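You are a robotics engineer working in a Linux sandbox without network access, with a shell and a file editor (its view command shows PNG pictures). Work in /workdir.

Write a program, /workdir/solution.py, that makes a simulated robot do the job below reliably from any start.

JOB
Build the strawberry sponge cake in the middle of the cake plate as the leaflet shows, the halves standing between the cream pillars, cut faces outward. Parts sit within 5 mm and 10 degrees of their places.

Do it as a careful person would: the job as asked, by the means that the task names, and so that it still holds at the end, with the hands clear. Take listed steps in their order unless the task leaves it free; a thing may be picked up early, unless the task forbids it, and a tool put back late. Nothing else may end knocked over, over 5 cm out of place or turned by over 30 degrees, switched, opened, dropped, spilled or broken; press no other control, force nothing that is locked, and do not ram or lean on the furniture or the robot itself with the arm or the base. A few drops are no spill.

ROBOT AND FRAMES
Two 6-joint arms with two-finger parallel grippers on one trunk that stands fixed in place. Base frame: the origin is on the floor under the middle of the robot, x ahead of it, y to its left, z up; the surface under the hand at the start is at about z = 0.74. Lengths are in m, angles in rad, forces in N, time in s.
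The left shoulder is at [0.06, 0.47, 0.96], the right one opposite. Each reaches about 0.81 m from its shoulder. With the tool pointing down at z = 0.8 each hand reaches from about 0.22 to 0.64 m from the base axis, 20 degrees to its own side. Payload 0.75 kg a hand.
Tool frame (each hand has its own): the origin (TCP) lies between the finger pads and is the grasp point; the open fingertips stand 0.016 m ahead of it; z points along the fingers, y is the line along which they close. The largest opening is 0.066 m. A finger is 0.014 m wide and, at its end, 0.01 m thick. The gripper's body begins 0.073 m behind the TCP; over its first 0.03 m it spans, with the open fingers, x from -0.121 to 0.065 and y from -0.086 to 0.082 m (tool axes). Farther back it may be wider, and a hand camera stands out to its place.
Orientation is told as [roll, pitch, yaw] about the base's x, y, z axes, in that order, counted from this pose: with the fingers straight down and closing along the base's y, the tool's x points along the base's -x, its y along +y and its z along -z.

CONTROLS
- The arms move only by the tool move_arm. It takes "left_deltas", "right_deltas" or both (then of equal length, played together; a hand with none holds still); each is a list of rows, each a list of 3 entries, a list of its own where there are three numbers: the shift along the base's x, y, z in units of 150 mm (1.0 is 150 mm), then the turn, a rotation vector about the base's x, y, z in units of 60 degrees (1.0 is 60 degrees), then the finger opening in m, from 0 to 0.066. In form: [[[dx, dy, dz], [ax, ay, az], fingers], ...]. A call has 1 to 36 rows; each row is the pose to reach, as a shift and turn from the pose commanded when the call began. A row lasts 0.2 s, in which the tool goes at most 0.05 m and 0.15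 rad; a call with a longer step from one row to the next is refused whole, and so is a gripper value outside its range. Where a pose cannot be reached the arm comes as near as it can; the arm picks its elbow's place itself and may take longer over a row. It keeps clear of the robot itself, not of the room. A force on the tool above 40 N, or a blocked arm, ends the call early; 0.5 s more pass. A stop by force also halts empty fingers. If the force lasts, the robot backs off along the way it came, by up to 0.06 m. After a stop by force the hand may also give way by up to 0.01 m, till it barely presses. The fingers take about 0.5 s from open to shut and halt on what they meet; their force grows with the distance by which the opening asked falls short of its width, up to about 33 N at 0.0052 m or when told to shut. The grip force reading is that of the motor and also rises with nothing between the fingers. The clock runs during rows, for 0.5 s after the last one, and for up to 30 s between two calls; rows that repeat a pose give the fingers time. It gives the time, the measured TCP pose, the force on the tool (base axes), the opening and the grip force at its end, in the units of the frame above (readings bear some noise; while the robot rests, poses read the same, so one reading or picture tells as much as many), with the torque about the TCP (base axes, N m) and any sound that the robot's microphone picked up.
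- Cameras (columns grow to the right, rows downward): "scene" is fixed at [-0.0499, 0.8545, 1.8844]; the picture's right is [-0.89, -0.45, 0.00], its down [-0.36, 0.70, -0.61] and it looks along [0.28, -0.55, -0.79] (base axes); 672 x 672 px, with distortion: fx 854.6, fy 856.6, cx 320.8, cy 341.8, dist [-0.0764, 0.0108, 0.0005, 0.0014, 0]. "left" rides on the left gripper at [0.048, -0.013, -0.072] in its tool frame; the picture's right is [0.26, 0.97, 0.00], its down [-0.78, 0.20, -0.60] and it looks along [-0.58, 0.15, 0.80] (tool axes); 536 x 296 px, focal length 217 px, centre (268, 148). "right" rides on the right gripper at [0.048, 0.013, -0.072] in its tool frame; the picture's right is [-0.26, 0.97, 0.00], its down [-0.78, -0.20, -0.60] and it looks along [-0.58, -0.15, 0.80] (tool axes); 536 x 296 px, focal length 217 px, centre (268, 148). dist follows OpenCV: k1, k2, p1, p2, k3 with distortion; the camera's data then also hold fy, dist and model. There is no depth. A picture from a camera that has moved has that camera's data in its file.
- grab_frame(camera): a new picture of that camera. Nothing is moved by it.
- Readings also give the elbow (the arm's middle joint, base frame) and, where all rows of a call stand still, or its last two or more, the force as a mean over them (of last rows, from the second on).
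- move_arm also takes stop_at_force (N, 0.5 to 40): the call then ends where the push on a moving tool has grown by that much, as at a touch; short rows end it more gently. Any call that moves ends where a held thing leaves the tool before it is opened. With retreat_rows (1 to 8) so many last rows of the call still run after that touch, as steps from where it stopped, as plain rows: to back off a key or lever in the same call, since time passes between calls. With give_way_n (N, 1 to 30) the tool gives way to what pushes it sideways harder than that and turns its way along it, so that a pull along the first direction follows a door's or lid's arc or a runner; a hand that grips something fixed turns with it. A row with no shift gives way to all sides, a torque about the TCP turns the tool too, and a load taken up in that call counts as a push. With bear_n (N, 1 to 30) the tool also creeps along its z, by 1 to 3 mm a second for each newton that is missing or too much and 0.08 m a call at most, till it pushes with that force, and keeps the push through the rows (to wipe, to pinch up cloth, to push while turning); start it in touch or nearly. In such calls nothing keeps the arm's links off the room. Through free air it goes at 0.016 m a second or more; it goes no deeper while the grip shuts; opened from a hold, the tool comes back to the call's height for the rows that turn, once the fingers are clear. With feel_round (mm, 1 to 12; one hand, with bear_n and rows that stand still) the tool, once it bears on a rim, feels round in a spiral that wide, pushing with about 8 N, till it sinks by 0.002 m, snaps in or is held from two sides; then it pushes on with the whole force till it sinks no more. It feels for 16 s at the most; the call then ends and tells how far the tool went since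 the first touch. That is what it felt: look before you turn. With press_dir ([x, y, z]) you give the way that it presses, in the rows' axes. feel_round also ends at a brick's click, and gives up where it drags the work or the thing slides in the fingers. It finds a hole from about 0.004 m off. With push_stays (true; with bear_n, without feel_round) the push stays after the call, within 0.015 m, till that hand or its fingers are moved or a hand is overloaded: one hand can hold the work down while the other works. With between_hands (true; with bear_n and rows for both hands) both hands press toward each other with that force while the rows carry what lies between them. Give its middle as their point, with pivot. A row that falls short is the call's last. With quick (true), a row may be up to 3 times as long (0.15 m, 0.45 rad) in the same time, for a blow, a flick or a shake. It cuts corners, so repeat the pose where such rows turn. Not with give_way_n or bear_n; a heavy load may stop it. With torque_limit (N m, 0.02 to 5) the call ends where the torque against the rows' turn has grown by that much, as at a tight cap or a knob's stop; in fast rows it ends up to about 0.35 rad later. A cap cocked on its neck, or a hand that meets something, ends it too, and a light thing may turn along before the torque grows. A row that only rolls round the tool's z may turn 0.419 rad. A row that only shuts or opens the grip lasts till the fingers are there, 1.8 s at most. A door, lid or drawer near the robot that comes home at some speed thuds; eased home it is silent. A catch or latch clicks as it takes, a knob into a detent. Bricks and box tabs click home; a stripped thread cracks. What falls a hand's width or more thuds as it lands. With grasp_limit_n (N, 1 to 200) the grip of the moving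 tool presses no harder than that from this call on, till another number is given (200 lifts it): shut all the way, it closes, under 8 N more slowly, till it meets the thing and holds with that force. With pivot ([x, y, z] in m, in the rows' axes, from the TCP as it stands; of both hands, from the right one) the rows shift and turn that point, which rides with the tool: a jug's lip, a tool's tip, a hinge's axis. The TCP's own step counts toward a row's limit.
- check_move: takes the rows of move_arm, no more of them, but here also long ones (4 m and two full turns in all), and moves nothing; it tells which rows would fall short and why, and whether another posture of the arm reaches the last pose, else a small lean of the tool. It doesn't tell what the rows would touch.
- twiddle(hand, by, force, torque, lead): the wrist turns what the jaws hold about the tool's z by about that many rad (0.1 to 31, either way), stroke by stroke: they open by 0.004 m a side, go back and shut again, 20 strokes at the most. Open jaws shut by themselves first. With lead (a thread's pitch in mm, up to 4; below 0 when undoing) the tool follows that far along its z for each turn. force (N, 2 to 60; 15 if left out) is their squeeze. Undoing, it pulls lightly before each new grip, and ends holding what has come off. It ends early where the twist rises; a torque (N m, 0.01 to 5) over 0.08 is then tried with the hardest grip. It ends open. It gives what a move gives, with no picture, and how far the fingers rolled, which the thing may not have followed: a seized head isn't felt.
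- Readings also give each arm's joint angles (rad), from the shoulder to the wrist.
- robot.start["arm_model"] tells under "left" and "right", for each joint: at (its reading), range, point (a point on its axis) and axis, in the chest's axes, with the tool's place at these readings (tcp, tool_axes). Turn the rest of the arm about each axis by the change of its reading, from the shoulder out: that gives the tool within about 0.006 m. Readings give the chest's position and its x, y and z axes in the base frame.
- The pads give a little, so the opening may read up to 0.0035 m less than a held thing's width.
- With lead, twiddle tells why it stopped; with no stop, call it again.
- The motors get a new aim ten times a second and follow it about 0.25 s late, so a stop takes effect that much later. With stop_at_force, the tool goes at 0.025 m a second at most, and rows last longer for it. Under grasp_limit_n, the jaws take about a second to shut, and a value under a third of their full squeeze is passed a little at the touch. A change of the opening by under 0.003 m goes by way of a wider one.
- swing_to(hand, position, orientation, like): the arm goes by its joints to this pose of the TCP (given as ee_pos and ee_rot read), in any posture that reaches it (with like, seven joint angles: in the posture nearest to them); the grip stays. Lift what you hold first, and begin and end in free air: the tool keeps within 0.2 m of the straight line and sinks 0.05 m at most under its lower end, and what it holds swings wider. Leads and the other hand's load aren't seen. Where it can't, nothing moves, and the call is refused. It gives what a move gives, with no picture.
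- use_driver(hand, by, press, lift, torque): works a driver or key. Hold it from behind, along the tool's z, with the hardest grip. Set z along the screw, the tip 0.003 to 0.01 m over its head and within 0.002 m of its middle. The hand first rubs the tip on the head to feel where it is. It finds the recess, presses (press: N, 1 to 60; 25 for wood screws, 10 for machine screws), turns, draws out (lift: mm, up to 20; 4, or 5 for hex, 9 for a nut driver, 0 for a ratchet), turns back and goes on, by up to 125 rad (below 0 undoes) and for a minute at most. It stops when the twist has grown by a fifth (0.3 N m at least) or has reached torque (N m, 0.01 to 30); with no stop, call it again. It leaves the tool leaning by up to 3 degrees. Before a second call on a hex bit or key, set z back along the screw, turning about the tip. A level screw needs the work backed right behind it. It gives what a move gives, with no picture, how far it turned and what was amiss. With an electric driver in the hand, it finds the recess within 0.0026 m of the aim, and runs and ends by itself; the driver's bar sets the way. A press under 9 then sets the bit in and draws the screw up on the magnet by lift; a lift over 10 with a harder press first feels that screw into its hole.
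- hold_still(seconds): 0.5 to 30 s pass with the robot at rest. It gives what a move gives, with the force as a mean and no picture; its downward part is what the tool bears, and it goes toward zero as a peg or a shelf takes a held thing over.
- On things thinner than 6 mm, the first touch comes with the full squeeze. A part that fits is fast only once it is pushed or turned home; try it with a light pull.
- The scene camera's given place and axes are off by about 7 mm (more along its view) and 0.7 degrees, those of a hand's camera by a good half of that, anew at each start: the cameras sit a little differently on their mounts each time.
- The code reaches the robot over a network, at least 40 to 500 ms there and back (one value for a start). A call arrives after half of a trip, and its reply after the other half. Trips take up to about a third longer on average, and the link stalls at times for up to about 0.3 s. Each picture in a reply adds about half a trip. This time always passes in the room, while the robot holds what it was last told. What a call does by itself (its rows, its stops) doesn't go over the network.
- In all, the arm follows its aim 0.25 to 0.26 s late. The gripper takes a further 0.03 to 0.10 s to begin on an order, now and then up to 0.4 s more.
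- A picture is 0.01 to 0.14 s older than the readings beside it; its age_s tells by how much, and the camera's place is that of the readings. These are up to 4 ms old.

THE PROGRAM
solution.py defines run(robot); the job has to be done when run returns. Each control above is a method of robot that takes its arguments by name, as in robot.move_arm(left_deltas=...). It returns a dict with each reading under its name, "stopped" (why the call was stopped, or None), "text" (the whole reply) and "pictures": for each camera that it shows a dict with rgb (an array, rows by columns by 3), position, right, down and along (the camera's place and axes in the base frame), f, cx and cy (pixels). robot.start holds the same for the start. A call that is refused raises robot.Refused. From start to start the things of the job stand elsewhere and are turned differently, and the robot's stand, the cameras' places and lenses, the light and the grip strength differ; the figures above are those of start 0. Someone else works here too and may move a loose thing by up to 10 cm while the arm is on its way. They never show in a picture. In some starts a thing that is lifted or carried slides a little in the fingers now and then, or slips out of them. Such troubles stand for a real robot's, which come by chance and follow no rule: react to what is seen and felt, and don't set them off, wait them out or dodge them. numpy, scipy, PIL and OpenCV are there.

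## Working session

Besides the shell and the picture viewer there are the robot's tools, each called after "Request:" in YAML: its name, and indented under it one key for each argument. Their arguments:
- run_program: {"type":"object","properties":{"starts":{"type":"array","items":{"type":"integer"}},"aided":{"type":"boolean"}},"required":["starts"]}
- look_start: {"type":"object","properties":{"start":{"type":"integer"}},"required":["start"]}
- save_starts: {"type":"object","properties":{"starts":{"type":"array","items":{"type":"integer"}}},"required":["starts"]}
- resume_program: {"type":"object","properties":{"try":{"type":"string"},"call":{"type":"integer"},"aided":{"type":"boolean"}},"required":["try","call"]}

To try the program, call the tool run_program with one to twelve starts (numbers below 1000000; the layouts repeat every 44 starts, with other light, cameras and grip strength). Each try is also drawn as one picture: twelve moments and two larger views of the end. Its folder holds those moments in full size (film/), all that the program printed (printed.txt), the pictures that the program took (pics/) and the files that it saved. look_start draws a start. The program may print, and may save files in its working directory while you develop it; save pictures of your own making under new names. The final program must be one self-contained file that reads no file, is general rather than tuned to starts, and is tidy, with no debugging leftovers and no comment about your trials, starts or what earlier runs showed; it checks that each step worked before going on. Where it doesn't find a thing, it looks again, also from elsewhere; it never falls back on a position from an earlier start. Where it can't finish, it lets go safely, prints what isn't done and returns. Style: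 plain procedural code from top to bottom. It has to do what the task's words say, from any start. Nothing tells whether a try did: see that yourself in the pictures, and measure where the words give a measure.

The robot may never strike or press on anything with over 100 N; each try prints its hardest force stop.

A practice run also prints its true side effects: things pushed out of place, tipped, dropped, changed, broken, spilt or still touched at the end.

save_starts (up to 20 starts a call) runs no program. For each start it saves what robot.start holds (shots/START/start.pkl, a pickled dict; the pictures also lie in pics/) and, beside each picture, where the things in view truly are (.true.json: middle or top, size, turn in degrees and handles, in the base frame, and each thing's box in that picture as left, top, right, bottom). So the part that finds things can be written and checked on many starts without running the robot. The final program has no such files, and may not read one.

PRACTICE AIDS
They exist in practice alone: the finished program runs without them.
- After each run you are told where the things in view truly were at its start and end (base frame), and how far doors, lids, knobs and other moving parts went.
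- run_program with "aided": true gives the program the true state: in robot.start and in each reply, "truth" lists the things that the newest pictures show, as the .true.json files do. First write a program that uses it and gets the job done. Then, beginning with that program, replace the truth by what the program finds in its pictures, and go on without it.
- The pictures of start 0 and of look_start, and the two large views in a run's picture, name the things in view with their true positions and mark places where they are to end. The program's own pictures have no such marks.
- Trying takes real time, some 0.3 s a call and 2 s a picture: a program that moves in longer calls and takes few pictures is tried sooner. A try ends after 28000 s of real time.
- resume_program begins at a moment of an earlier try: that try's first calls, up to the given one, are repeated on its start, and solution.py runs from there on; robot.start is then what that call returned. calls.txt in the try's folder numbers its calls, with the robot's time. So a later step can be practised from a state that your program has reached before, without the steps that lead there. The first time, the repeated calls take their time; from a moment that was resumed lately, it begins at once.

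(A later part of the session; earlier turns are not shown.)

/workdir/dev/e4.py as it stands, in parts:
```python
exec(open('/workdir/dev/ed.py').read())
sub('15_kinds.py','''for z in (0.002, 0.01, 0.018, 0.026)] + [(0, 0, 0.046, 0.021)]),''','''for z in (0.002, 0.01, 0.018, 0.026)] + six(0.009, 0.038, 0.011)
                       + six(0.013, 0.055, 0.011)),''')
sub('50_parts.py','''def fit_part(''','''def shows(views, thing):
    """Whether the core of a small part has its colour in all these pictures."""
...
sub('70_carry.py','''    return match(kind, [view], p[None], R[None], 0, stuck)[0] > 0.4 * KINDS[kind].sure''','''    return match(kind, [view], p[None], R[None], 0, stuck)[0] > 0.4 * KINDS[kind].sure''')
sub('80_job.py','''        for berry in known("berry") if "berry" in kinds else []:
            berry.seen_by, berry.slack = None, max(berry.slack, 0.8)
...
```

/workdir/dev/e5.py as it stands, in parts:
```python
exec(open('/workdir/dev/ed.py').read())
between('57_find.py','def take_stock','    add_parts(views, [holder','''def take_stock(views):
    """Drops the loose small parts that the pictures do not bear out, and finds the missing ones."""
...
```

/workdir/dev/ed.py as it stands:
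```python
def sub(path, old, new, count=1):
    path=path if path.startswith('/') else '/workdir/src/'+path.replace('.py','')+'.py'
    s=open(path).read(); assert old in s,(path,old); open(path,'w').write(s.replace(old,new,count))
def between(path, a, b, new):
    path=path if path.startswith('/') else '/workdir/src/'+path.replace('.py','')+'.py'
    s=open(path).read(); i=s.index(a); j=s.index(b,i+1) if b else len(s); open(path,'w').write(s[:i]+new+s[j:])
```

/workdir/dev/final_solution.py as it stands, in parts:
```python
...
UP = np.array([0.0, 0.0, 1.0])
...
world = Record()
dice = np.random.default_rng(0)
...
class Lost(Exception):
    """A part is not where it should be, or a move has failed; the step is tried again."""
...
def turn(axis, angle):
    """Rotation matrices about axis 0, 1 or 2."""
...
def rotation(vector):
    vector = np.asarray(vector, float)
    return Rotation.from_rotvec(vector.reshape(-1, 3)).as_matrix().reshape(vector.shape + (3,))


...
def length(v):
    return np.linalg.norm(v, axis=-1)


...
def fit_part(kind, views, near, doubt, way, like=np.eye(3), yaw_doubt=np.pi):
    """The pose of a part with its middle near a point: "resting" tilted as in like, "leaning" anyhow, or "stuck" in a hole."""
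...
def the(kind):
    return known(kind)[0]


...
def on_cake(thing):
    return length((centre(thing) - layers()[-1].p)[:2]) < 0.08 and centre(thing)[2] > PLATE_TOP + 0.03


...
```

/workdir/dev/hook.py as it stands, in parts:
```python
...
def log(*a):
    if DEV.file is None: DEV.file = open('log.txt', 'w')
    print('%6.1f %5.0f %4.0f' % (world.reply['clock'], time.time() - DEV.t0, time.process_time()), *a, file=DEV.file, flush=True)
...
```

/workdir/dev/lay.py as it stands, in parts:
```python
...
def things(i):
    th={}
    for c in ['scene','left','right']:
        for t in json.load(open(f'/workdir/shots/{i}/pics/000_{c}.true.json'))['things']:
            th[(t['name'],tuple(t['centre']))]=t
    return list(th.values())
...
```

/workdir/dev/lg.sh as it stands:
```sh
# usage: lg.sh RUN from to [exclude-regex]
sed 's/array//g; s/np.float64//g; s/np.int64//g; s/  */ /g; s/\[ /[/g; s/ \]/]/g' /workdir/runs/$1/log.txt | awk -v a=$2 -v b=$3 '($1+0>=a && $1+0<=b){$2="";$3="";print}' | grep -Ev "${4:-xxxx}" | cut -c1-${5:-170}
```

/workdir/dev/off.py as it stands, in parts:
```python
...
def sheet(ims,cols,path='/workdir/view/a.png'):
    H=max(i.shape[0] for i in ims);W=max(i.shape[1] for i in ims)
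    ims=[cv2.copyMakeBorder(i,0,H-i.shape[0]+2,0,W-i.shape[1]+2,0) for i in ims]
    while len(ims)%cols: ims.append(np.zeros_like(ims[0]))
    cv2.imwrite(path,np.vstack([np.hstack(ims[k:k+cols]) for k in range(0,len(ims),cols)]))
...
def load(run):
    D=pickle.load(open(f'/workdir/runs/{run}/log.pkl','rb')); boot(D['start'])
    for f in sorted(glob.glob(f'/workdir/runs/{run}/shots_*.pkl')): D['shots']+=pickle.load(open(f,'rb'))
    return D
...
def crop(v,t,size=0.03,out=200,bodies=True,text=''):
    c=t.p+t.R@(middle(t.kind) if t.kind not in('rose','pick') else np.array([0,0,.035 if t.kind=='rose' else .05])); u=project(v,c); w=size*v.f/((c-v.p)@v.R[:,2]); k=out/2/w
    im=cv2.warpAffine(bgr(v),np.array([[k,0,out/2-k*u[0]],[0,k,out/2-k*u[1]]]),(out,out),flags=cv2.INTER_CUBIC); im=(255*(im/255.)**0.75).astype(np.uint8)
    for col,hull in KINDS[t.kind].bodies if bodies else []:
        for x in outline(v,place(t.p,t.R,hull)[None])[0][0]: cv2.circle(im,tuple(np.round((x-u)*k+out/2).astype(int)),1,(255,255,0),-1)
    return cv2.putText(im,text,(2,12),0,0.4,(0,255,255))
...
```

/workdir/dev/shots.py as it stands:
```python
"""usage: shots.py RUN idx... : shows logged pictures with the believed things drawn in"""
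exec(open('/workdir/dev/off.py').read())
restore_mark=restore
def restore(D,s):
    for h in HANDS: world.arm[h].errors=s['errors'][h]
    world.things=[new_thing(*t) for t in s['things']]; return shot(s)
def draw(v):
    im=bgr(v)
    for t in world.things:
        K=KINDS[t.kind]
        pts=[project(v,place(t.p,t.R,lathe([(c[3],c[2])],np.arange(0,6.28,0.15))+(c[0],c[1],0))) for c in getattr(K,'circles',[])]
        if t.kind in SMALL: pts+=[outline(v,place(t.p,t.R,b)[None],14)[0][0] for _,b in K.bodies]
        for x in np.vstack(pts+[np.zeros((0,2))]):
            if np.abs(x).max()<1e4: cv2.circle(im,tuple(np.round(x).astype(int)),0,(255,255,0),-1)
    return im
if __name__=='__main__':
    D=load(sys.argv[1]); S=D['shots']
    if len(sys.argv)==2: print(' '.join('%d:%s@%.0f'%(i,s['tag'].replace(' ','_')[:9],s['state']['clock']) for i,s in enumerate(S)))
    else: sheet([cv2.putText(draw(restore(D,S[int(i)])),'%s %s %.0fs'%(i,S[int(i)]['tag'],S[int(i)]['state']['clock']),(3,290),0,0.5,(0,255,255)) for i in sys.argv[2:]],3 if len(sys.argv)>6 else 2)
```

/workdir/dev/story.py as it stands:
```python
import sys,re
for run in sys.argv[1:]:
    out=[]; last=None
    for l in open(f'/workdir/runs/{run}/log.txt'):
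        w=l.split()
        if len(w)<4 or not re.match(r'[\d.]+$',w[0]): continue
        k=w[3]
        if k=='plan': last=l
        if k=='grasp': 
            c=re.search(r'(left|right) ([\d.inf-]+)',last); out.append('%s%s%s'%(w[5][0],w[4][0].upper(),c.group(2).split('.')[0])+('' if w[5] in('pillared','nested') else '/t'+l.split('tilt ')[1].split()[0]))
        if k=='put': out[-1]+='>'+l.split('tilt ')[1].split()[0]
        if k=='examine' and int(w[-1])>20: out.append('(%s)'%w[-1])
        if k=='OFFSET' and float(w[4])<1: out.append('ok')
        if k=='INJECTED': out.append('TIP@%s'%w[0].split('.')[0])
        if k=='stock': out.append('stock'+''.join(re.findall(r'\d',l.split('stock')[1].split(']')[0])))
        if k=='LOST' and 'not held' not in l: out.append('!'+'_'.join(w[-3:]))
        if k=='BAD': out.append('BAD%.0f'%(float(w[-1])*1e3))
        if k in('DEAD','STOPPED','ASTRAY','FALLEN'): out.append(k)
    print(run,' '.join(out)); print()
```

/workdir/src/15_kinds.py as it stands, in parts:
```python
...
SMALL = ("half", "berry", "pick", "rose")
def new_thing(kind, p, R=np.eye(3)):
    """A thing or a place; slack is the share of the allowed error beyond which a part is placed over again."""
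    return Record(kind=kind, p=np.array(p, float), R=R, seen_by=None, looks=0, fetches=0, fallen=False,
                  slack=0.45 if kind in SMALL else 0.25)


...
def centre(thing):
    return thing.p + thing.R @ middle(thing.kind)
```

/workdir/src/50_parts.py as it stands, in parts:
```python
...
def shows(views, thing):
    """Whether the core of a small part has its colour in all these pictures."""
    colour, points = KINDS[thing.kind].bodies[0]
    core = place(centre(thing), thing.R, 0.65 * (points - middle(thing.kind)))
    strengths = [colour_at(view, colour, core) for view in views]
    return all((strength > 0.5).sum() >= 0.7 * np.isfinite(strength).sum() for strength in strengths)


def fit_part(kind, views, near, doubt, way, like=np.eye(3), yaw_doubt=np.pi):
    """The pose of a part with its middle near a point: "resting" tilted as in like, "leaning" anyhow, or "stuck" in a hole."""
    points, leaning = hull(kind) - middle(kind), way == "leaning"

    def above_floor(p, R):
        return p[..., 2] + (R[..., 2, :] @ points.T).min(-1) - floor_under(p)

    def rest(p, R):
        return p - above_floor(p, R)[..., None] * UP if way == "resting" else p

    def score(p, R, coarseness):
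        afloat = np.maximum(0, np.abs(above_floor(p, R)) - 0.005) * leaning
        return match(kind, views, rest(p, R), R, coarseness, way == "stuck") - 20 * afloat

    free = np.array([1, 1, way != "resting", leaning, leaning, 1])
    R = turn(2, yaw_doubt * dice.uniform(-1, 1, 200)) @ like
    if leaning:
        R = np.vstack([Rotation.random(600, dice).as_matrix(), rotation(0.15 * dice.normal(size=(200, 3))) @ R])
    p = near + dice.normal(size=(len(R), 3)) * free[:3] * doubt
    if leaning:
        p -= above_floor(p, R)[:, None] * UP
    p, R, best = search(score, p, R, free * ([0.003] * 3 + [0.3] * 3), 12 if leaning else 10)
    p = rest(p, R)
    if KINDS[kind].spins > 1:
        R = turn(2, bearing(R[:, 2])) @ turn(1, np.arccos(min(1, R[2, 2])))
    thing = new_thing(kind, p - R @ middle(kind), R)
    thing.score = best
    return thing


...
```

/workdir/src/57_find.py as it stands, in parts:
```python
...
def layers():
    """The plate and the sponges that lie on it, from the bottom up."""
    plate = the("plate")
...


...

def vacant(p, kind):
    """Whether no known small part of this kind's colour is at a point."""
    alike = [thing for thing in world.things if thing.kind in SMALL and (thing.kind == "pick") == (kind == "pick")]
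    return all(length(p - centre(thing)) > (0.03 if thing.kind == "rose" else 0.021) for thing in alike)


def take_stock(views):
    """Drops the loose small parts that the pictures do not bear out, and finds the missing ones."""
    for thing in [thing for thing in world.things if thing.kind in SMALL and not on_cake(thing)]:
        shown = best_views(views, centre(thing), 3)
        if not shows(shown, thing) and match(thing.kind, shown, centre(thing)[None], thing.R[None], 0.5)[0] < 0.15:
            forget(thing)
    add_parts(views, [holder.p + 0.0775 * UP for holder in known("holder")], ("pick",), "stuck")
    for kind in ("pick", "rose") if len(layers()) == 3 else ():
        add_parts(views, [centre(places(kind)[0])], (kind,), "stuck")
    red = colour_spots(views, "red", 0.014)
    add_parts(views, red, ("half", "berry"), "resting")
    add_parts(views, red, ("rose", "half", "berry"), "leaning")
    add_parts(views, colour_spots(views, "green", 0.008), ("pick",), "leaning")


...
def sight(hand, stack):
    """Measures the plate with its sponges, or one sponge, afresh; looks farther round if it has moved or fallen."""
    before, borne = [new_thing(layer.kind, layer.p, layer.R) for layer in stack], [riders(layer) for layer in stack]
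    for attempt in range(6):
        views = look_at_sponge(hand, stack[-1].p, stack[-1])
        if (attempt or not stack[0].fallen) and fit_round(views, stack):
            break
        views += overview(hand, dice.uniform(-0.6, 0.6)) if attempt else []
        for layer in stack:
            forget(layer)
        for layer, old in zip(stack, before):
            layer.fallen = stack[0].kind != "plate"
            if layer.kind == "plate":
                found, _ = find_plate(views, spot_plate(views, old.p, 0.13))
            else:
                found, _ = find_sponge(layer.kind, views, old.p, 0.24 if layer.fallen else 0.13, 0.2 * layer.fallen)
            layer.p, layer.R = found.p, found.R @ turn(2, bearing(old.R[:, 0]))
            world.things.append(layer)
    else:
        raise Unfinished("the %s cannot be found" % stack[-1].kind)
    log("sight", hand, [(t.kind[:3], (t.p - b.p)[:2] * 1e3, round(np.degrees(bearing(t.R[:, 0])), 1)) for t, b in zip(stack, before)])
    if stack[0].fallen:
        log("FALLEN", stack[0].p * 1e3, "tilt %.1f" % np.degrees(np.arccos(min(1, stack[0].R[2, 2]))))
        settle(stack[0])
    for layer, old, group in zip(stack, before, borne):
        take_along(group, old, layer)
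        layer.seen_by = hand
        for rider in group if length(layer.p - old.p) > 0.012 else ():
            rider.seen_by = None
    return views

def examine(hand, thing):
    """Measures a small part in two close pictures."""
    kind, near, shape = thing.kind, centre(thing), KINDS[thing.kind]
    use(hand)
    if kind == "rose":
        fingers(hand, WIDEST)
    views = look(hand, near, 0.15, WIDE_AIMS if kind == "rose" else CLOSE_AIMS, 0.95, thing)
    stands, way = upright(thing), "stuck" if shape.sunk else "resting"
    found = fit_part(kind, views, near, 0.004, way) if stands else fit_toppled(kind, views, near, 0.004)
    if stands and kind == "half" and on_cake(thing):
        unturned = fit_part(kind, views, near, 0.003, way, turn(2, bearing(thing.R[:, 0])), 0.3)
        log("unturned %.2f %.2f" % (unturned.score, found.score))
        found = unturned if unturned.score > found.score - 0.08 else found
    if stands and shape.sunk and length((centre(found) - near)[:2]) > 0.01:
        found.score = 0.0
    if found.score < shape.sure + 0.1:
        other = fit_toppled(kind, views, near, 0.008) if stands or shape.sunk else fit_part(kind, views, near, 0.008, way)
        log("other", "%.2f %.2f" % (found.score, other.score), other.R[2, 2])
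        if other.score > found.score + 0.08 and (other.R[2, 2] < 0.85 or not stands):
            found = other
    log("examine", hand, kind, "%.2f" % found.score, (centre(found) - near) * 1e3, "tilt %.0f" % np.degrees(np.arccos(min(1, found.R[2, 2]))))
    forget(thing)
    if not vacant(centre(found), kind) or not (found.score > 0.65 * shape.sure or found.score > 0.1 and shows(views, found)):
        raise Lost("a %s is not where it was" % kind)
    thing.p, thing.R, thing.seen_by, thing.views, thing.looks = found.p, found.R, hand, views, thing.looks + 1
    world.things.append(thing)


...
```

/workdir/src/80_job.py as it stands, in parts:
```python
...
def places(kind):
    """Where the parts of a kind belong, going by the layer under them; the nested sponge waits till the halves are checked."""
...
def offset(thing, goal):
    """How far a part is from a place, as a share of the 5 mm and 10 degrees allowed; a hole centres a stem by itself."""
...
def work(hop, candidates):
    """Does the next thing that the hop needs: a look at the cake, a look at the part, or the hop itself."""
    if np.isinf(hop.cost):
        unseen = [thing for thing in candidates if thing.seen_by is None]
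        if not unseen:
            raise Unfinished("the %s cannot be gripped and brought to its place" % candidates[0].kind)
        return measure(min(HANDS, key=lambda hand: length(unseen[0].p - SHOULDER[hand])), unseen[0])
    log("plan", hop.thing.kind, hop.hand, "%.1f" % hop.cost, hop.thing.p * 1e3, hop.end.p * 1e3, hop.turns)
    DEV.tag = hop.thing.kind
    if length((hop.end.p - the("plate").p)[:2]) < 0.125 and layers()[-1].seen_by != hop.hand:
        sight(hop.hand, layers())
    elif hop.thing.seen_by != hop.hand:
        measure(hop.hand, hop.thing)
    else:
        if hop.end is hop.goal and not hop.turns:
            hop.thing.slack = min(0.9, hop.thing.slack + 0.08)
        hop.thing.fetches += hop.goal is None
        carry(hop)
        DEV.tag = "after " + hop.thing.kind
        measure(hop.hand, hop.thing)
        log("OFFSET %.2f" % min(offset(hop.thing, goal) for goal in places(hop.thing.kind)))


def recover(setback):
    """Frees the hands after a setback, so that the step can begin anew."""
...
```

```bash
cd /workdir; cat > dev/n4.py <<'E'
"""truth and belief of the layers over time"""
exec(open('/workdir/dev/off.py').read())
D=load(sys.argv[1]); last=None; T={}
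for i,s in enumerate(D['shots']):
    for t in s['truth'] or []: T[t['name']]=np.array(t['centre'][:2])*1e3
    B={k:p[:2]*1e3 for k,p,R in s['things']}
    if 'plate' not in B or 'nested sponge' not in B or 'pillared sponge' not in B: continue
    row='true pil %s nes %s | believed pil %s nes %s'%tuple(np.round(x,1) for x in (T['pillared sponge']-T['cake plate'],T['nested sponge']-T['cake plate'],B['pillared sponge']-B['plate'],B['nested sponge']-B['plate']))
    if row!=last and length(T['nested sponge']-T['cake plate'])<30: print(i,s['tag'],s['hand'],'%.0f'%s['state']['clock'],row)
    last=row
E
python3 dev/n4.py 024_start147; python3 dev/ev.py 024
```

```text
122 after nested sponge right 900 true pil [2. 0.] nes [-19. -10.] | believed pil [2.7 0.4] nes [-17.7 -10.8]
124 nested sponge left 914 true pil [2. 0.] nes [-19. -10.] | believed pil [3.  1.2] nes [-18.9  -9.6]
126 nested sponge left 921 true pil [2. 0.] nes [-19. -10.] | believed pil [6.2 2.2] nes [-19.3  -9.9]
127 after nested sponge left 940 true pil [2. 0.] nes [3. 1.] | believed pil [6.2 2.2] nes [3.1 1.1]
129 nested sponge left 948 true pil [2. 0.] nes [3. 1.] | believed pil [0.8 0.9] nes [3.2 0.8]
130 after nested sponge left 967 true pil [2. 0.] nes [ 0. -1.] | believed pil [0.8 0.9] nes [0.4 0.5]
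132 nested sponge left 974 true pil [2. 0.] nes [ 0. -1.] | believed pil [3.8 3.2] nes [ 0.5 -1. ]
133 after nested sponge left 993 true pil [2. 0.] nes [6. 2.] | believed pil [3.8 3.2] nes [1.9 1.6]
135 nested sponge left 1001 true pil [2. 0.] nes [6. 2.] | believed pil [1.3 1.1] nes [6.4 1.9]
136 after nested sponge left 1020 true pil [2. 0.] nes [3. 0.] | believed pil [1.3 1.1] nes [0.6 0.5]
138 berry right 1034 true pil [2. 0.] nes [3. 0.] | believed pil [1.2 1.3] nes [ 2.6 -0.2]
140 berry right 1042 true pil [2. 0.] nes [3. 0.] | believed pil [2.3 0.6] nes [ 2.7 -0. ]
152 berry left 1144 true pil [2. 0.] nes [3. 0.] | believed pil [2.2 1.2] nes [ 2.9 -0.1]
159 berry right 1203 true pil [2. 0.] nes [3. 0.] | believed pil [ 2.3 -0.2] nes [2.6 0.1]
171 berry left 1308 true pil [2. 0.] nes [3. 0.] | believed pil [2.3 1.1] nes [3. 0.]
178 berry right 1369 true pil [2. 0.] nes [3. 0.] | believed pil [1.7 1.2] nes [2.4 0.5]
190 berry left 1467 true pil [2. 0.] nes [3. 0.] | believed pil [1.4 1.4] nes [ 2.4 -0.2]
197 pick left 1520 true pil [2. 0.] nes [3. 0.] | believed pil [2.  0.4] nes [ 2.9 -0.1]
202 after pick left 1568 true pil [3. 1.] nes [6. 2.] | believed pil [2.  0.4] nes [ 2.9 -0.1]
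024_start133 pil [1. 2.] nes [0. 1.] dyaw 0.0 [('flow', ([1., 1.]), (831.0), 0), ('suga', ([-1.,  2.]), (943.0), 2)]
   half  sponge [1.5 2.5 1.3 0.4 1.1 1.3] plate [2.8 4.6 2.9 2.4 1.5 3.5] yaw [3. 3. 1. 1. 1. 2.]
   berry sponge [1.8 0.  1.1 1.1 1.1 1.4] plate [1.1 1.  1.8 1.1 1.8 1. ]
024_start134 pil [ 1. -2.] nes [ 1. -1.] dyaw 0.0 [('flow', ([ 1., -2.]), (831.0), 0), ('suga', ([ 2., -2.]), (873.0), 3)]
   half  sponge [0.8 1.1 0.8 0.4 0.4 0.5] plate [3.  1.5 2.3 2.4 1.9 2.7] yaw [ 0.  1.  0. -1.  1.  0.]
   berry sponge [0.5 1.8 1.8 1.  2.1 1. ] plate [1.1 3.2 0.5 2.2 3.4 1. ]
024_start136 pil [1. 0.] nes [-2.  0.] dyaw 2.0 [('flow', ([-2.,  0.]), (831.0), 0), ('suga', ([-2.,  0.]), (873.0), 3)]
   half  sponge [2.1 2.7 1.9 1.5 2.4 0.8] plate [1.1 3.2 1.1 2.1 2.3 1.8] yaw [ 5.  0. -1.  1. -1.  0.]
   berry sponge [0.6 2.7 1.4 0.5 0.1 0.6] plate [2.4 0.8 3.2 1.8 2.  1.7] TILT
024_start138 pil [2. 0.] nes [1. 0.] dyaw 0.0 [('flow', ([ 1., -1.]), (831.0), 0)]
   half  sponge [2.  0.8 2.4 1.7 0.8 1.5] plate [3.3 2.4 4.2 0.4 2.7 2.6] yaw [0. 0. 1. 1. 0. 2.]
   berry sponge [1.2 1.1 1.4 2.  1.3 1. ] plate [0.2 0.2 2.2 2.3 1.  1.5]
024_start139 pil [-1.  0.] nes [ 1. -1.] dyaw 0.0 [('flow', ([ 18., 224.]), (787.0), 2)]
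   half  sponge [1.5 2.3 0.8 2.5 1.8 0.5] plate [1.3 1.3 1.1 1.8 0.8 1.1] yaw [ 0. -3.  0.  0. -1.  0.]
   berry sponge [325.7   2.1   1.8   1.    1.1   0. ] plate [326.6   1.1   0.5   1.    1.5   1.4]
024_start141 pil [ 0. -1.] nes [0. 0.] dyaw 0.0 [('flow', ([ 182., -146.]), (748.0), 85)]
   half  sponge [2.7 0.8 2.6 1.9 1.8 1.5] plate [3.6 1.5 1.8 1.8 1.9 0.5] yaw [ 0. -1.  0.  0.  0.  1.]
   berry sponge [1.  1.5 2.1 2.1 1.1 0. ] plate [1.  1.5 2.1 2.1 1.1 0. ]
024_start144 pil [-2.  0.] nes [0. 0.] dyaw 0.0 [('flow', ([ 1., -1.]), (831.0), 0), ('suga', ([1., 0.]), (873.0), 3)]
   half  sponge [0.7 2.4 2.  0.8 1.5 0.8] plate [2.4 1.5 3.9 2.4 2.4 2.7] yaw [-2.  1.  0.  1. -1.  1.]
   berry sponge [0.  1.5 1.5 1.  1.3 0.8] plate [0.  1.5 1.5 1.  1.3 0.8]
024_start147 pil [3. 1.] nes [6. 2.] dyaw -1.0 [('flow', ([5., 2.]), (831.0), 0)]
   half  sponge [0.5 3.3 2.8 2.8 1.3 3.4] plate [3.4 5.1 0.4 0.8 2.8 0.5] yaw [ 1.  1.  1.  0. -1.  0.]
   berry sponge [1.3 0.2 1.4 0.2 0.8 2.2] plate [6.  6.5 7.6 6.2 7.1 6.4]
024_start149 pil [ 1. -1.] nes [ 1. -2.] dyaw 0.0 [('flow', ([ 0., -2.]), (831.0), 0)]
   half  sponge [0.8 3.2 0.5 2.4 1.5 0.8] plate [0.8 3.4 1.8 3.3 0.4 1.9] yaw [-1.  0.  1.  1.  0.  1.]
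   berry sponge [1.4 0.5 0.5 1.  1.1 2.1] plate [1.  1.8 1.8 2.  2.5 1.8]
024_start153 pil [1. 1.] nes [0. 2.] dyaw -1.0 [('flow', ([1., 3.]), (831.0), 0), ('suga', ([0., 3.]), (873.0), 3)]
   half  sponge [2.2 2.9 2.4 0.5 1.1 4.4] plate [2.4 4.3 2.2 1.8 2.1 3. ] yaw [ 1.  0.  1.  1.  0. -2.]
   berry sponge [1.  0.8 1.4 2.  1.3 0.9] plate [1.  2.2 1.4 4.  3.1 2.2]
024_start159 pil [-1.  0.] nes [-1.  1.] dyaw 0.0 [('flow', ([-1.,  1.]), (831.0), 0)]
   half  sponge [1.2 1.2 2.2 1.5 0.5 1.8] plate [2.1 2.2 1.2 2.4 1.1 1.4] yaw [ 1.  0.  2. -1.  0.  0.]
   berry sponge [0.9 1.  1.  1.8 1.  1. ] plate [2.1 2.3 2.3 3.  1.1 1. ]
024_start163 pil [0. 0.] nes [1. 0.] dyaw 0.0 [('flow', ([2., 0.]), (831.0), 0), ('suga', ([ 1., -1.]), (873.0), 3)]
   half  sponge [1.1 0.8 1.3 1.8 1.5 0.8] plate [1.1 0.8 1.3 1.8 1.5 0.8] yaw [-1.  1.  0.  0.  0.  0.]
   berry sponge [0.5 2.2 1.4 1.1 0.5 2.1] plate [1.1 3.2 2.2 0.5 1.1 3. ]
```

```bash
cd /workdir; grep -h "in place half" runs/024_*/log.txt runs/019_*/log.txt| sed "s/'//g; s/  */ /g" | cut -d' ' -f5-; cat > dev/n5.py <<'E'
exec(open('/workdir/dev/off.py').read())
D=load(sys.argv[1]); seen=set()
for i,s in enumerate(D['shots']):
    for t in s['truth'] or []:
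        if t['name']==sys.argv[2] and t['centre'][2]>0.79 and t['tilt']>3:
            k=(tuple(t['centre']),t['tilt'])
            if k not in seen: print(i,s['tag'],'%.0f'%s['state']['clock'],t); seen.add(k)
E
python3 dev/n5.py 024_start136 "hulled strawberry"; python3 dev/story.py 024_start136
```

```text
in place half [0.30, 0.74, 0.60, 0.36, 0.34, 0.45]
in place half [0.26, 0.58, 0.65, 0.38, 0.34, 0.31]
in place half [0.40, 0.61, 0.12, 0.22, 0.38, 0.24]
place half [0.44, 0.32, 0.69, 0.41, 0.17, 0.29]
in place half [0.19, 0.29, 0.34, 0.40, 0.34, 0.45]
in place half [0.14, 0.49, 0.13, 0.32, 0.10, 0.34]
in place half [0.10, 0.39, 0.29, 0.62, 0.57, 0.38]
in place half [0.49, 0.55, 0.43, 0.58, 0.26, 0.46]
in place half [0.22, 0.39, 0.03, 0.31, 0.37, 0.43]
in place half [0.27, 0.66, 0.62, 0.92, 0.55, 0.29]
in place half [0.56, 0.25, 0.38, 0.76, 0.25, 0.56]
in place half [0.18, 0.36, 0.25, 0.26, 0.35, 0.19]
in place half [0.12, 0.18, 0.56, 0.35, 0.15, 0.16]
place half [0.21, 0.45, 0.24, 0.40, 0.18, 0.09]
place half [0.20, 0.41, 0.54, 0.66, 0.16, 0.12]
place half [1.38, 0.69, 0.65, 0.90, 0.51, 0.37]
place half [0.41, 0.12, 0.88, 0.75, 0.41, 0.46]
164 after berry 1412 {'name': 'hulled strawberry', 'centre': [0.487, 0.111, 0.863], 'size': [0.028, 0.028, 0.032], 'yaw': -73.0, 'tilt': 20, 'foot_top_z': [0.841, 0.884]}
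173 after pick 1475 {'name': 'hulled strawberry', 'centre': [0.488, 0.111, 0.863], 'size': [0.028, 0.028, 0.032], 'yaw': -73.0, 'tilt': 20, 'foot_top_z': [0.841, 0.884]}
024_start136 stock0000 pL0 STOPPED ASTRAY BAD0 FALLEN pL0>15 ok hL0/t0>0 ok hL0/t0>0 ok hL1/t8>8 ok pL-4>23 ok hL1/t0>0 ok hL1/t0>0 ok hL2/t8>8 ok pL-2>15 ok hL6/t15>15 hL1/t8>8 ok nR2>45 ok nL0>15 ok bR2/t38>38 ok (100) bR4/t8>8 bL1/t30>30 ok bR1/t30>30 ok bR4/t15>15 bL1/t15>15 ok bR3/t30>30 ok bR6/t48>42 (112) (112) bL3/t52>60 bL0/t7>8 ok pL1/t15>13 ok (149) rR7/t8>63 (88) rR1/t36>54 ok
```

```bash
cd /workdir; sh dev/lg.sh 024_start136 1325 1440 "counts|band"; cat > dev/n6.py <<'E'
exec(open('/workdir/dev/shots.py').read().split("if __name__")[0])
D=load(sys.argv[1]); S=D['shots']; ims=[]
c=np.array(eval(sys.argv[2]))
for j in sys.argv[3:]:
    v=restore(D,S[int(j)]); t=min([t for t in world.things if t.kind=='berry'],key=lambda t:length(centre(t)-c))
    if length(centre(t)-c)>0.02: t=new_thing('berry',c-0.016*UP)
    ims.append(crop(v,t,0.035,300,text=j+S[int(j)]['tag']))
sheet(ims,4)
E
python3 dev/n6.py 024_start136 "[0.487,0.111,0.86]" 163 164 165 166 167 173 174 175
```

```text
1332.4   toppled 0.59 0.60
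1332.4   examine left berry 0.59 [0.6 -0.4 0.] tilt 112
1332.4   plan berry left 3.8 [403.9 3. 757.7] [489.9 118.2 844.] None
1347.2   confirm 0.55 [-0.1 0. 0.] 0.0
1353.0   grasp left berry miss [-0.9 -1. -0.3] tilt 52 h 19 [-0.4 0.8 -0.5] [-0.7 -1.5 -0.4]
1372.3   put miss [-0.7 0. -1.9] gap 26.9 26.9 tilt 60 [-0.1 0.4 -1.4] [0.4 0. 0.5] [0.7 -0.2 -0.]
1381.6   toppled 0.37 0.44
1381.6   other 0.43 0.37 -0.37018083135128665
1381.6   examine left berry 0.43 [-5.1 -0. 0.] tilt 0
1381.6   OFFSET 1.02
1381.6   plan berry left 0.8 [484.8 118.2 844.] [489.9 118.2 844.] None
1388.9   confirm 0.53 [-0. 0.1 0.] 0.0
1394.7   grasp left berry miss [0.1 0.3 0.] tilt 7 h 27 [0.6 -0.5 0.3] [0.3 0.6 -0.3]
1406.5   put miss [-0.6 1.1 -4.] gap 26.2 26.2 tilt 8 [0.1 0. -1.3] [-1.6 -0.7 -0.8] [-0.9 0.4 -0.6]
1414.3   toppled 0.43 0.56
1414.3   other 0.41 0.56 0.9418024471619353
1414.3   examine left berry 0.41 [0.3 -2.2 0.] tilt 0
1414.3   OFFSET 0.45
1422.4   sight left [('pla', ([-0.1, -0.]), (0.0)), ('pil', ([3.4, 0.1]), (180.0)), ('nes', ([-3.3, 1.]), (2.9))]
1422.4   review True
1422.4   review True
1422.4   review True
1422.4   review True
1422.4   review True
1422.4   review True
1422.4   in place berry ['0.04', '0.02', '0.19', '0.32', '0.28', '0.45']
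1422.4   MARK pick call 695
1422.4   plan pick left 1.0 [531.6 272.6 745.9] [514.4 70.6 791.] None
1428.7   examine left pick 0.57 [0.3 -0.8 0.5] tilt 0
1428.7   plan pick left 1.0 [531.9 271.8 746.4] [514.4 70.6 791.] None
1435.7   confirm 0.57 [0.2 0.3 0.] 0.0
```

View /workdir/view/a.png

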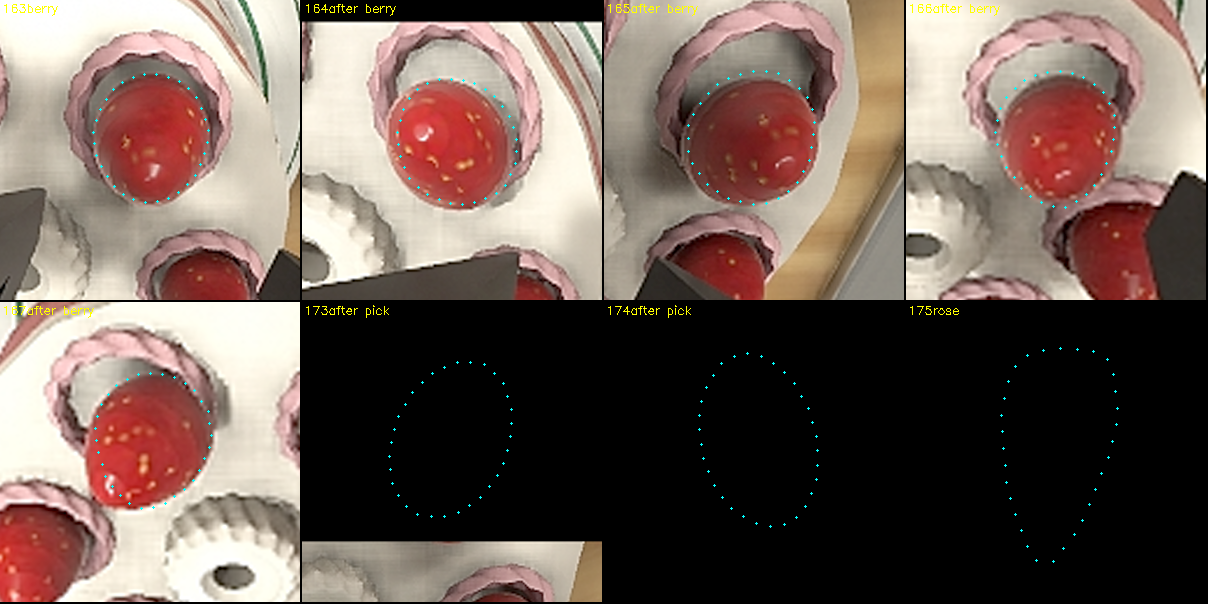

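```bash
cd /workdir; cat > dev/n7.py <<'E'
"""slight-lean statistics: after each put of a berry/half on the cake"""
exec(open('/workdir/dev/shots.py').read().split("if __name__")[0])
kind=sys.argv[1]; name={'berry':'hulled strawberry','half':'strawberry half'}[kind]
for run in sys.argv[2:]:
    D=restore_mark(run); S=D['shots']; out=[]
    for i in range(1,len(S)-2):
        if S[i]['tag']=='after '+kind and S[i-1]['tag']==kind and S[i+1]['tag']=='after '+kind:
            V=[restore(D,S[i]),restore(D,S[i+1])]
            t=world.things[-1]
            if t.kind!=kind or not on_cake(t): continue
            pl=[x for s in S[:i+2] for x in s['truth'] or [] if x['name']=='cake plate'][-1]
            sh=np.r_[np.array(pl['centre'][:2])-the('plate').p[:2],0]
            tr=min([x for s in S[i:i+2] for x in s['truth'] if x['name']==name],key=lambda x:length(x['centre']-centre(t)-sh),default=None)
            if tr is None or length(tr['centre']-centre(t)-sh)>0.02: continue
            f=fit_part(kind,V,centre(t),0.004,'resting')
            l=fit_part(kind,V,centre(f),0.002,'leaning',f.R,0.1)
            out.append('%s%.2f%+.2f@%.0f'%('' if tr['tilt']<4 else '[T%d]'%tr['tilt'],f.score,l.score-f.score,np.degrees(np.arccos(min(1,l.R[2,2])))))
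    print(run,' '.join(out),flush=True)
E
(time python3 dev/n7.py berry $(cd runs; ls -d 024_*) > /tmp/b.txt) 2>&1 | grep real & python3 dev/n7.py half $(cd runs; ls -d 024_*) > /tmp/h.txt; wait; cat /tmp/b.txt /tmp/h.txt
```

```text
real	0m33.385s
024_start133 0.52+0.01@3 0.47-0.00@3 0.53-0.00@3 0.44+0.01@5 0.54-0.01@1 0.47+0.03@2
024_start134 0.39+0.02@12 0.47+0.01@2 0.42-0.00@8 0.43+0.03@2 0.40+0.06@12 0.49+0.04@9
024_start136 0.44+0.00@1 0.58+0.00@3 0.53+0.02@4 0.40+0.03@9 0.55+0.01@4 0.43+0.02@7 [T20]0.41+0.16@12
024_start138 0.51+0.01@3 0.47+0.01@3 0.43+0.00@0 0.45+0.01@2 0.49+0.01@3 0.35+0.04@5
024_start139 0.51+0.02@2 0.41+0.03@4 0.46+0.02@7 0.44-0.00@2 0.49+0.03@6
024_start141 0.55-0.00@3 0.51+0.04@5 0.51+0.01@0 0.50+0.03@4 0.48+0.00@2 0.45-0.00@6
024_start144 0.55+0.03@2 0.42+0.03@5 0.53-0.01@3 0.46+0.05@6 0.52+0.01@3 0.51+0.02@8
024_start147 0.49+0.04@3 0.54+0.01@3 0.48+0.02@5 0.50+0.01@2 0.62+0.01@4 0.43-0.01@3
024_start149 0.47+0.01@2 0.40+0.01@2 0.45+0.00@1 0.47-0.00@2 0.51+0.03@7 0.53+0.03@1
024_start153 0.47+0.02@5 0.61+0.00@1 0.52+0.03@5 0.44+0.06@2 0.52-0.01@1 0.40+0.02@8
024_start159 0.52+0.00@1 0.46+0.01@2 0.39+0.01@4 0.37+0.02@4 0.46+0.01@1 0.44+0.02@3
024_start163 0.54+0.00@2 0.55+0.00@2 0.38+0.02@8 0.56+0.02@5 0.47+0.01@3 0.51+0.02@4
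024_start133 0.43+0.00@5 0.46+0.02@2 0.48+0.03@2 0.43+0.05@3 0.42+0.01@3 0.45+0.06@1 0.51+0.01@3
024_start134 0.39+0.02@3 0.36+0.01@3 0.47+0.00@1 0.44-0.00@2 0.45-0.00@1 0.31+0.02@10 0.45+0.05@6
024_start136 0.47+0.01@3 0.42+0.02@5 0.41+0.03@8 0.43+0.01@4 0.41+0.02@3 0.50+0.00@1 0.40+0.04@5
024_start138 0.47+0.03@1 0.41+0.03@1 0.32+0.01@5 0.37+0.05@3 0.41+0.02@3 0.37+0.06@4 0.38+0.06@2 0.39+0.03@7 0.34+0.02@5 0.32+0.02@4
024_start139 0.40+0.03@3 0.37+0.00@5 0.49+0.00@2 0.39+0.01@6 0.44+0.05@3 0.43+0.02@1 0.47+0.02@1
024_start141 0.44+0.01@7 0.44+0.01@2 0.43+0.03@2 0.53+0.01@1 0.47+0.01@2 0.58+0.01@0
024_start144 0.45+0.00@7 0.44+0.01@15 0.39+0.00@8 0.49+0.01@2 0.34+0.06@10 0.50+0.00@2
024_start147 0.41+0.01@7 0.43+0.06@3 0.45+0.02@4 0.45+0.02@3 0.41+0.02@9 0.47+0.00@0 0.46+0.01@5 0.47+0.03@1 0.43+0.02@2
024_start149 0.40+0.01@5 0.53+0.01@2 0.43+0.00@5 0.40+0.02@5 0.51+0.01@3 0.44+0.00@1
024_start153 0.43+0.05@3 0.46+0.02@5 0.37+0.08@3 0.48+0.01@4 0.37+0.06@1 0.50+0.00@3
024_start159 0.48+0.01@3 0.54+0.02@1 0.43+0.03@1 0.52+0.01@1 0.60+0.02@1 0.50+0.01@0 0.48+0.01@4 0.60+0.02@1
024_start163 0.42+0.02@3 0.49+0.01@3 0.44+0.00@3 0.41-0.01@3 0.39+0.01@4 0.40+0.00@12 0.50+0.00@1
```

```bash
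cd /workdir; cat > dev/n8.py <<'E'
import glob,re,numpy as np
np.set_printoptions(precision=2,suppress=True,linewidth=170)
rows={}
num=lambda s:[float(x) for x in re.findall(r'-?\d+\.?\d*',s)]
for f in sorted(glob.glob('runs/024_*/log.txt')+glob.glob('runs/019_*/log.txt')+glob.glob('runs/020_*/log.txt')):
    L=[l.replace('np.float64','') for l in open(f)]; kind=None
    for i,l in enumerate(L):
        if ' grasp ' in l: kind=l.split(' grasp ')[1].split()[1]
        if ' put miss' in l:
            m=num(l.split('miss')[1].split(']')[0]); tilt=num(l.split('tilt')[1])[0]
            nx=[x for x in L[i+1:i+7] if ' sight ' in x or ' examine ' in x]
            if not nx: continue
            if 'sight' in nx[0]: s=num(nx[0].split("('"+kind[:3])[-1])[:2]
            else: s=num(nx[0].split('[')[1])[:2]
            if np.hypot(*s)<10: rows.setdefault(kind,[]).append(m+s+[tilt])
for k,r in rows.items():
    r=np.array(r); m,s=r[:,:2],r[:,3:5]; rms=lambda a:np.sqrt((a**2).sum(1).mean())
    print(k,len(r),'rms miss %.2f result %.2f result+miss %.2f'%(rms(m),rms(s),rms(s+m)),'slope %.2f'%(-(m*s).sum()/(m*m).sum()),'z miss',np.percentile(r[:,2],[10,50,90]))
    for lo,hi in((0,.7),(.7,1.2),(1.2,2),(2,9)):
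        g=(np.hypot(*m.T)>=lo)&(np.hypot(*m.T)<hi); print('   miss',lo,hi,g.sum(),'result rms %.2f'%rms(s[g]) if g.any() else '')
E
python3 dev/n8.py
```

```text
pillared 177 rms miss 1.48 result 2.11 result+miss 1.18 slope 1.19 z miss [-6.6 -2.6 -1.4]
   miss 0 0.7 35 result rms 1.33
   miss 0.7 1.2 58 result rms 1.51
   miss 1.2 2 60 result rms 2.23
   miss 2 9 24 result rms 3.49
half 449 rms miss 1.19 result 2.30 result+miss 1.96 slope 1.00 z miss [-1.8 -0.9  0.3]
   miss 0 0.7 162 result rms 2.04
   miss 0.7 1.2 141 result rms 2.16
   miss 1.2 2 115 result rms 2.48
   miss 2 9 31 result rms 3.26
rose 35 rms miss 1.58 result 2.17 result+miss 2.64 slope 0.05 z miss [-2.56 -1.8  -0.5 ]
   miss 0 0.7 12 result rms 2.10
   miss 0.7 1.2 9 result rms 1.53
   miss 1.2 2 11 result rms 2.69
   miss 2 9 3 result rms 1.93
nested 36 rms miss 1.39 result 1.69 result+miss 0.78 slope 1.08 z miss [-6.95 -1.7  -0.9 ]
   miss 0 0.7 10 result rms 0.99
   miss 0.7 1.2 10 result rms 1.14
   miss 1.2 2 11 result rms 1.73
   miss 2 9 5 result rms 3.08
berry 162 rms miss 1.00 result 1.59 result+miss 1.54 slope 0.58 z miss [-1.99 -1.1  -0.2 ]
   miss 0 0.7 60 result rms 1.69
   miss 0.7 1.2 65 result rms 1.51
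   miss 1.2 2 32 result rms 1.44
   miss 2 9 5 result rms 2.12
pick 21 rms miss 1.13 result 1.69 result+miss 1.56 slope 0.66 z miss [-6.1 -3.2 -1.4]
   miss 0 0.7 10 result rms 1.89
   miss 0.7 1.2 6 result rms 1.13
   miss 1.2 2 4 result rms 1.41
   miss 2 9 1 result rms 2.90
```

```bash
cd /workdir; python3 - <<'E'
exec(open('dev/ed.py').read())
# A: a berry may lie against the rose's face
between('57_find.py','def vacant(','def take_stock(','''def vacant(p, kind, rose_rim=0.03):
    """Whether no known small part of this kind's colour is at a point."""
    alike = [thing for thing in world.things if thing.kind in SMALL and (thing.kind == "pick") == (kind == "pick")]
    sizes = [(rose_rim, rose_rim, 0.021) if thing.kind == "rose" else 0.021 for thing in alike]
    return all(length((p - centre(thing)) @ thing.R / size) > 1 for thing, size in zip(alike, sizes))


''')
sub('57_find.py','''    if not vacant(centre(found), kind) or not (found.score > 0.65 * shape.sure or found.score > 0.1 and shows(views, found)):
        raise Lost("a %s is not where it was" % kind)
    thing.p, thing.R, thing.seen_by, thing.views, thing.looks = found.p, found.R, hand, views, thing.looks + 1
''','''    seen = found.score > 0.65 * shape.sure or found.score > 0.1 and shows(views, found)
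    if not seen or not vacant(centre(found), kind, 0.021 if found.score > shape.sure else 0.03):
        raise Lost("a %s is not where it was" % kind)
    thing.p, thing.R, thing.looks = found.p, found.R, thing.looks + 1
    thing.seen_by, thing.seen_at, thing.views = hand, found.p, views
''')
sub('15_kinds.py','R=R, seen_by=None, looks=0,','R=R, seen_by=None, seen_at=p, looks=0,')
# C: the covered sponge
sub('57_find.py','''    if stack[0].fallen:
        log("FALLEN"''','''    if len(stack) == 3:
        stack[1].p, stack[1].R = before[1].p + stack[0].p - before[0].p, before[1].R
    if stack[0].fallen:
        log("FALLEN"''')
sub('57_find.py','''    """Measures the plate with its sponges, or one sponge, afresh; looks farther round if it has moved or fallen."""
''','''    """Measures the plate with its sponges, or one sponge, afresh; looks farther round if it has moved or fallen.

    A covered sponge shows too little to be measured well, and is taken to go with the plate.
    """
''')
# D: slight tilts
sub('57_find.py','if found.score < shape.sure + 0.1:','if found.score < shape.sure + (0.1 if shape.sunk else 0.15):')
sub('57_find.py','(other.R[2, 2] < 0.85 or not stands)','(other.R[2, 2] < (0.85 if shape.sunk else 0.985) or not stands)')
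sub('50_parts.py','''        R = np.vstack([Rotation.random(600, dice).as_matrix(), rotation(0.15 * dice.normal(size=(200, 3))) @ R])
''','''        R = np.vstack([R, turn(2, dice.uniform(-np.pi, np.pi, 200))])
        R = np.vstack([Rotation.random(600, dice).as_matrix(), rotation(0.15 * dice.normal(size=(400, 3))) @ R])
''')
# E
sub('80_job.py','''        log("OFFSET %.2f" % min(offset(hop.thing, goal) for goal in places(hop.thing.kind)))
''','''        log("OFFSET %.2f" % min(offset(hop.thing, goal) for goal in places(hop.thing.kind)))
        if hop.thing.kind in SMALL and hop.end is not hop.goal and on_cake(hop.end) and offset(hop.thing, hop.end) > hop.thing.slack:
            layers()[-1].seen_by = hop.thing.seen_by = None
''')
E
grep -n "hop.end is hop.goal\|hop.end = " src/*.py
```

```text
src/60_plan.py:138:            hop.end = goals[g]
src/60_plan.py:142:            hop.end = new_thing(kind, p[spot], R[spot])
src/70_carry.py:17:    hop.end = new_thing(thing.kind, end.p, end.R @ spins[last] @ spins[first].T)
src/80_job.py:130:        if hop.end is hop.goal and not hop.turns:
```

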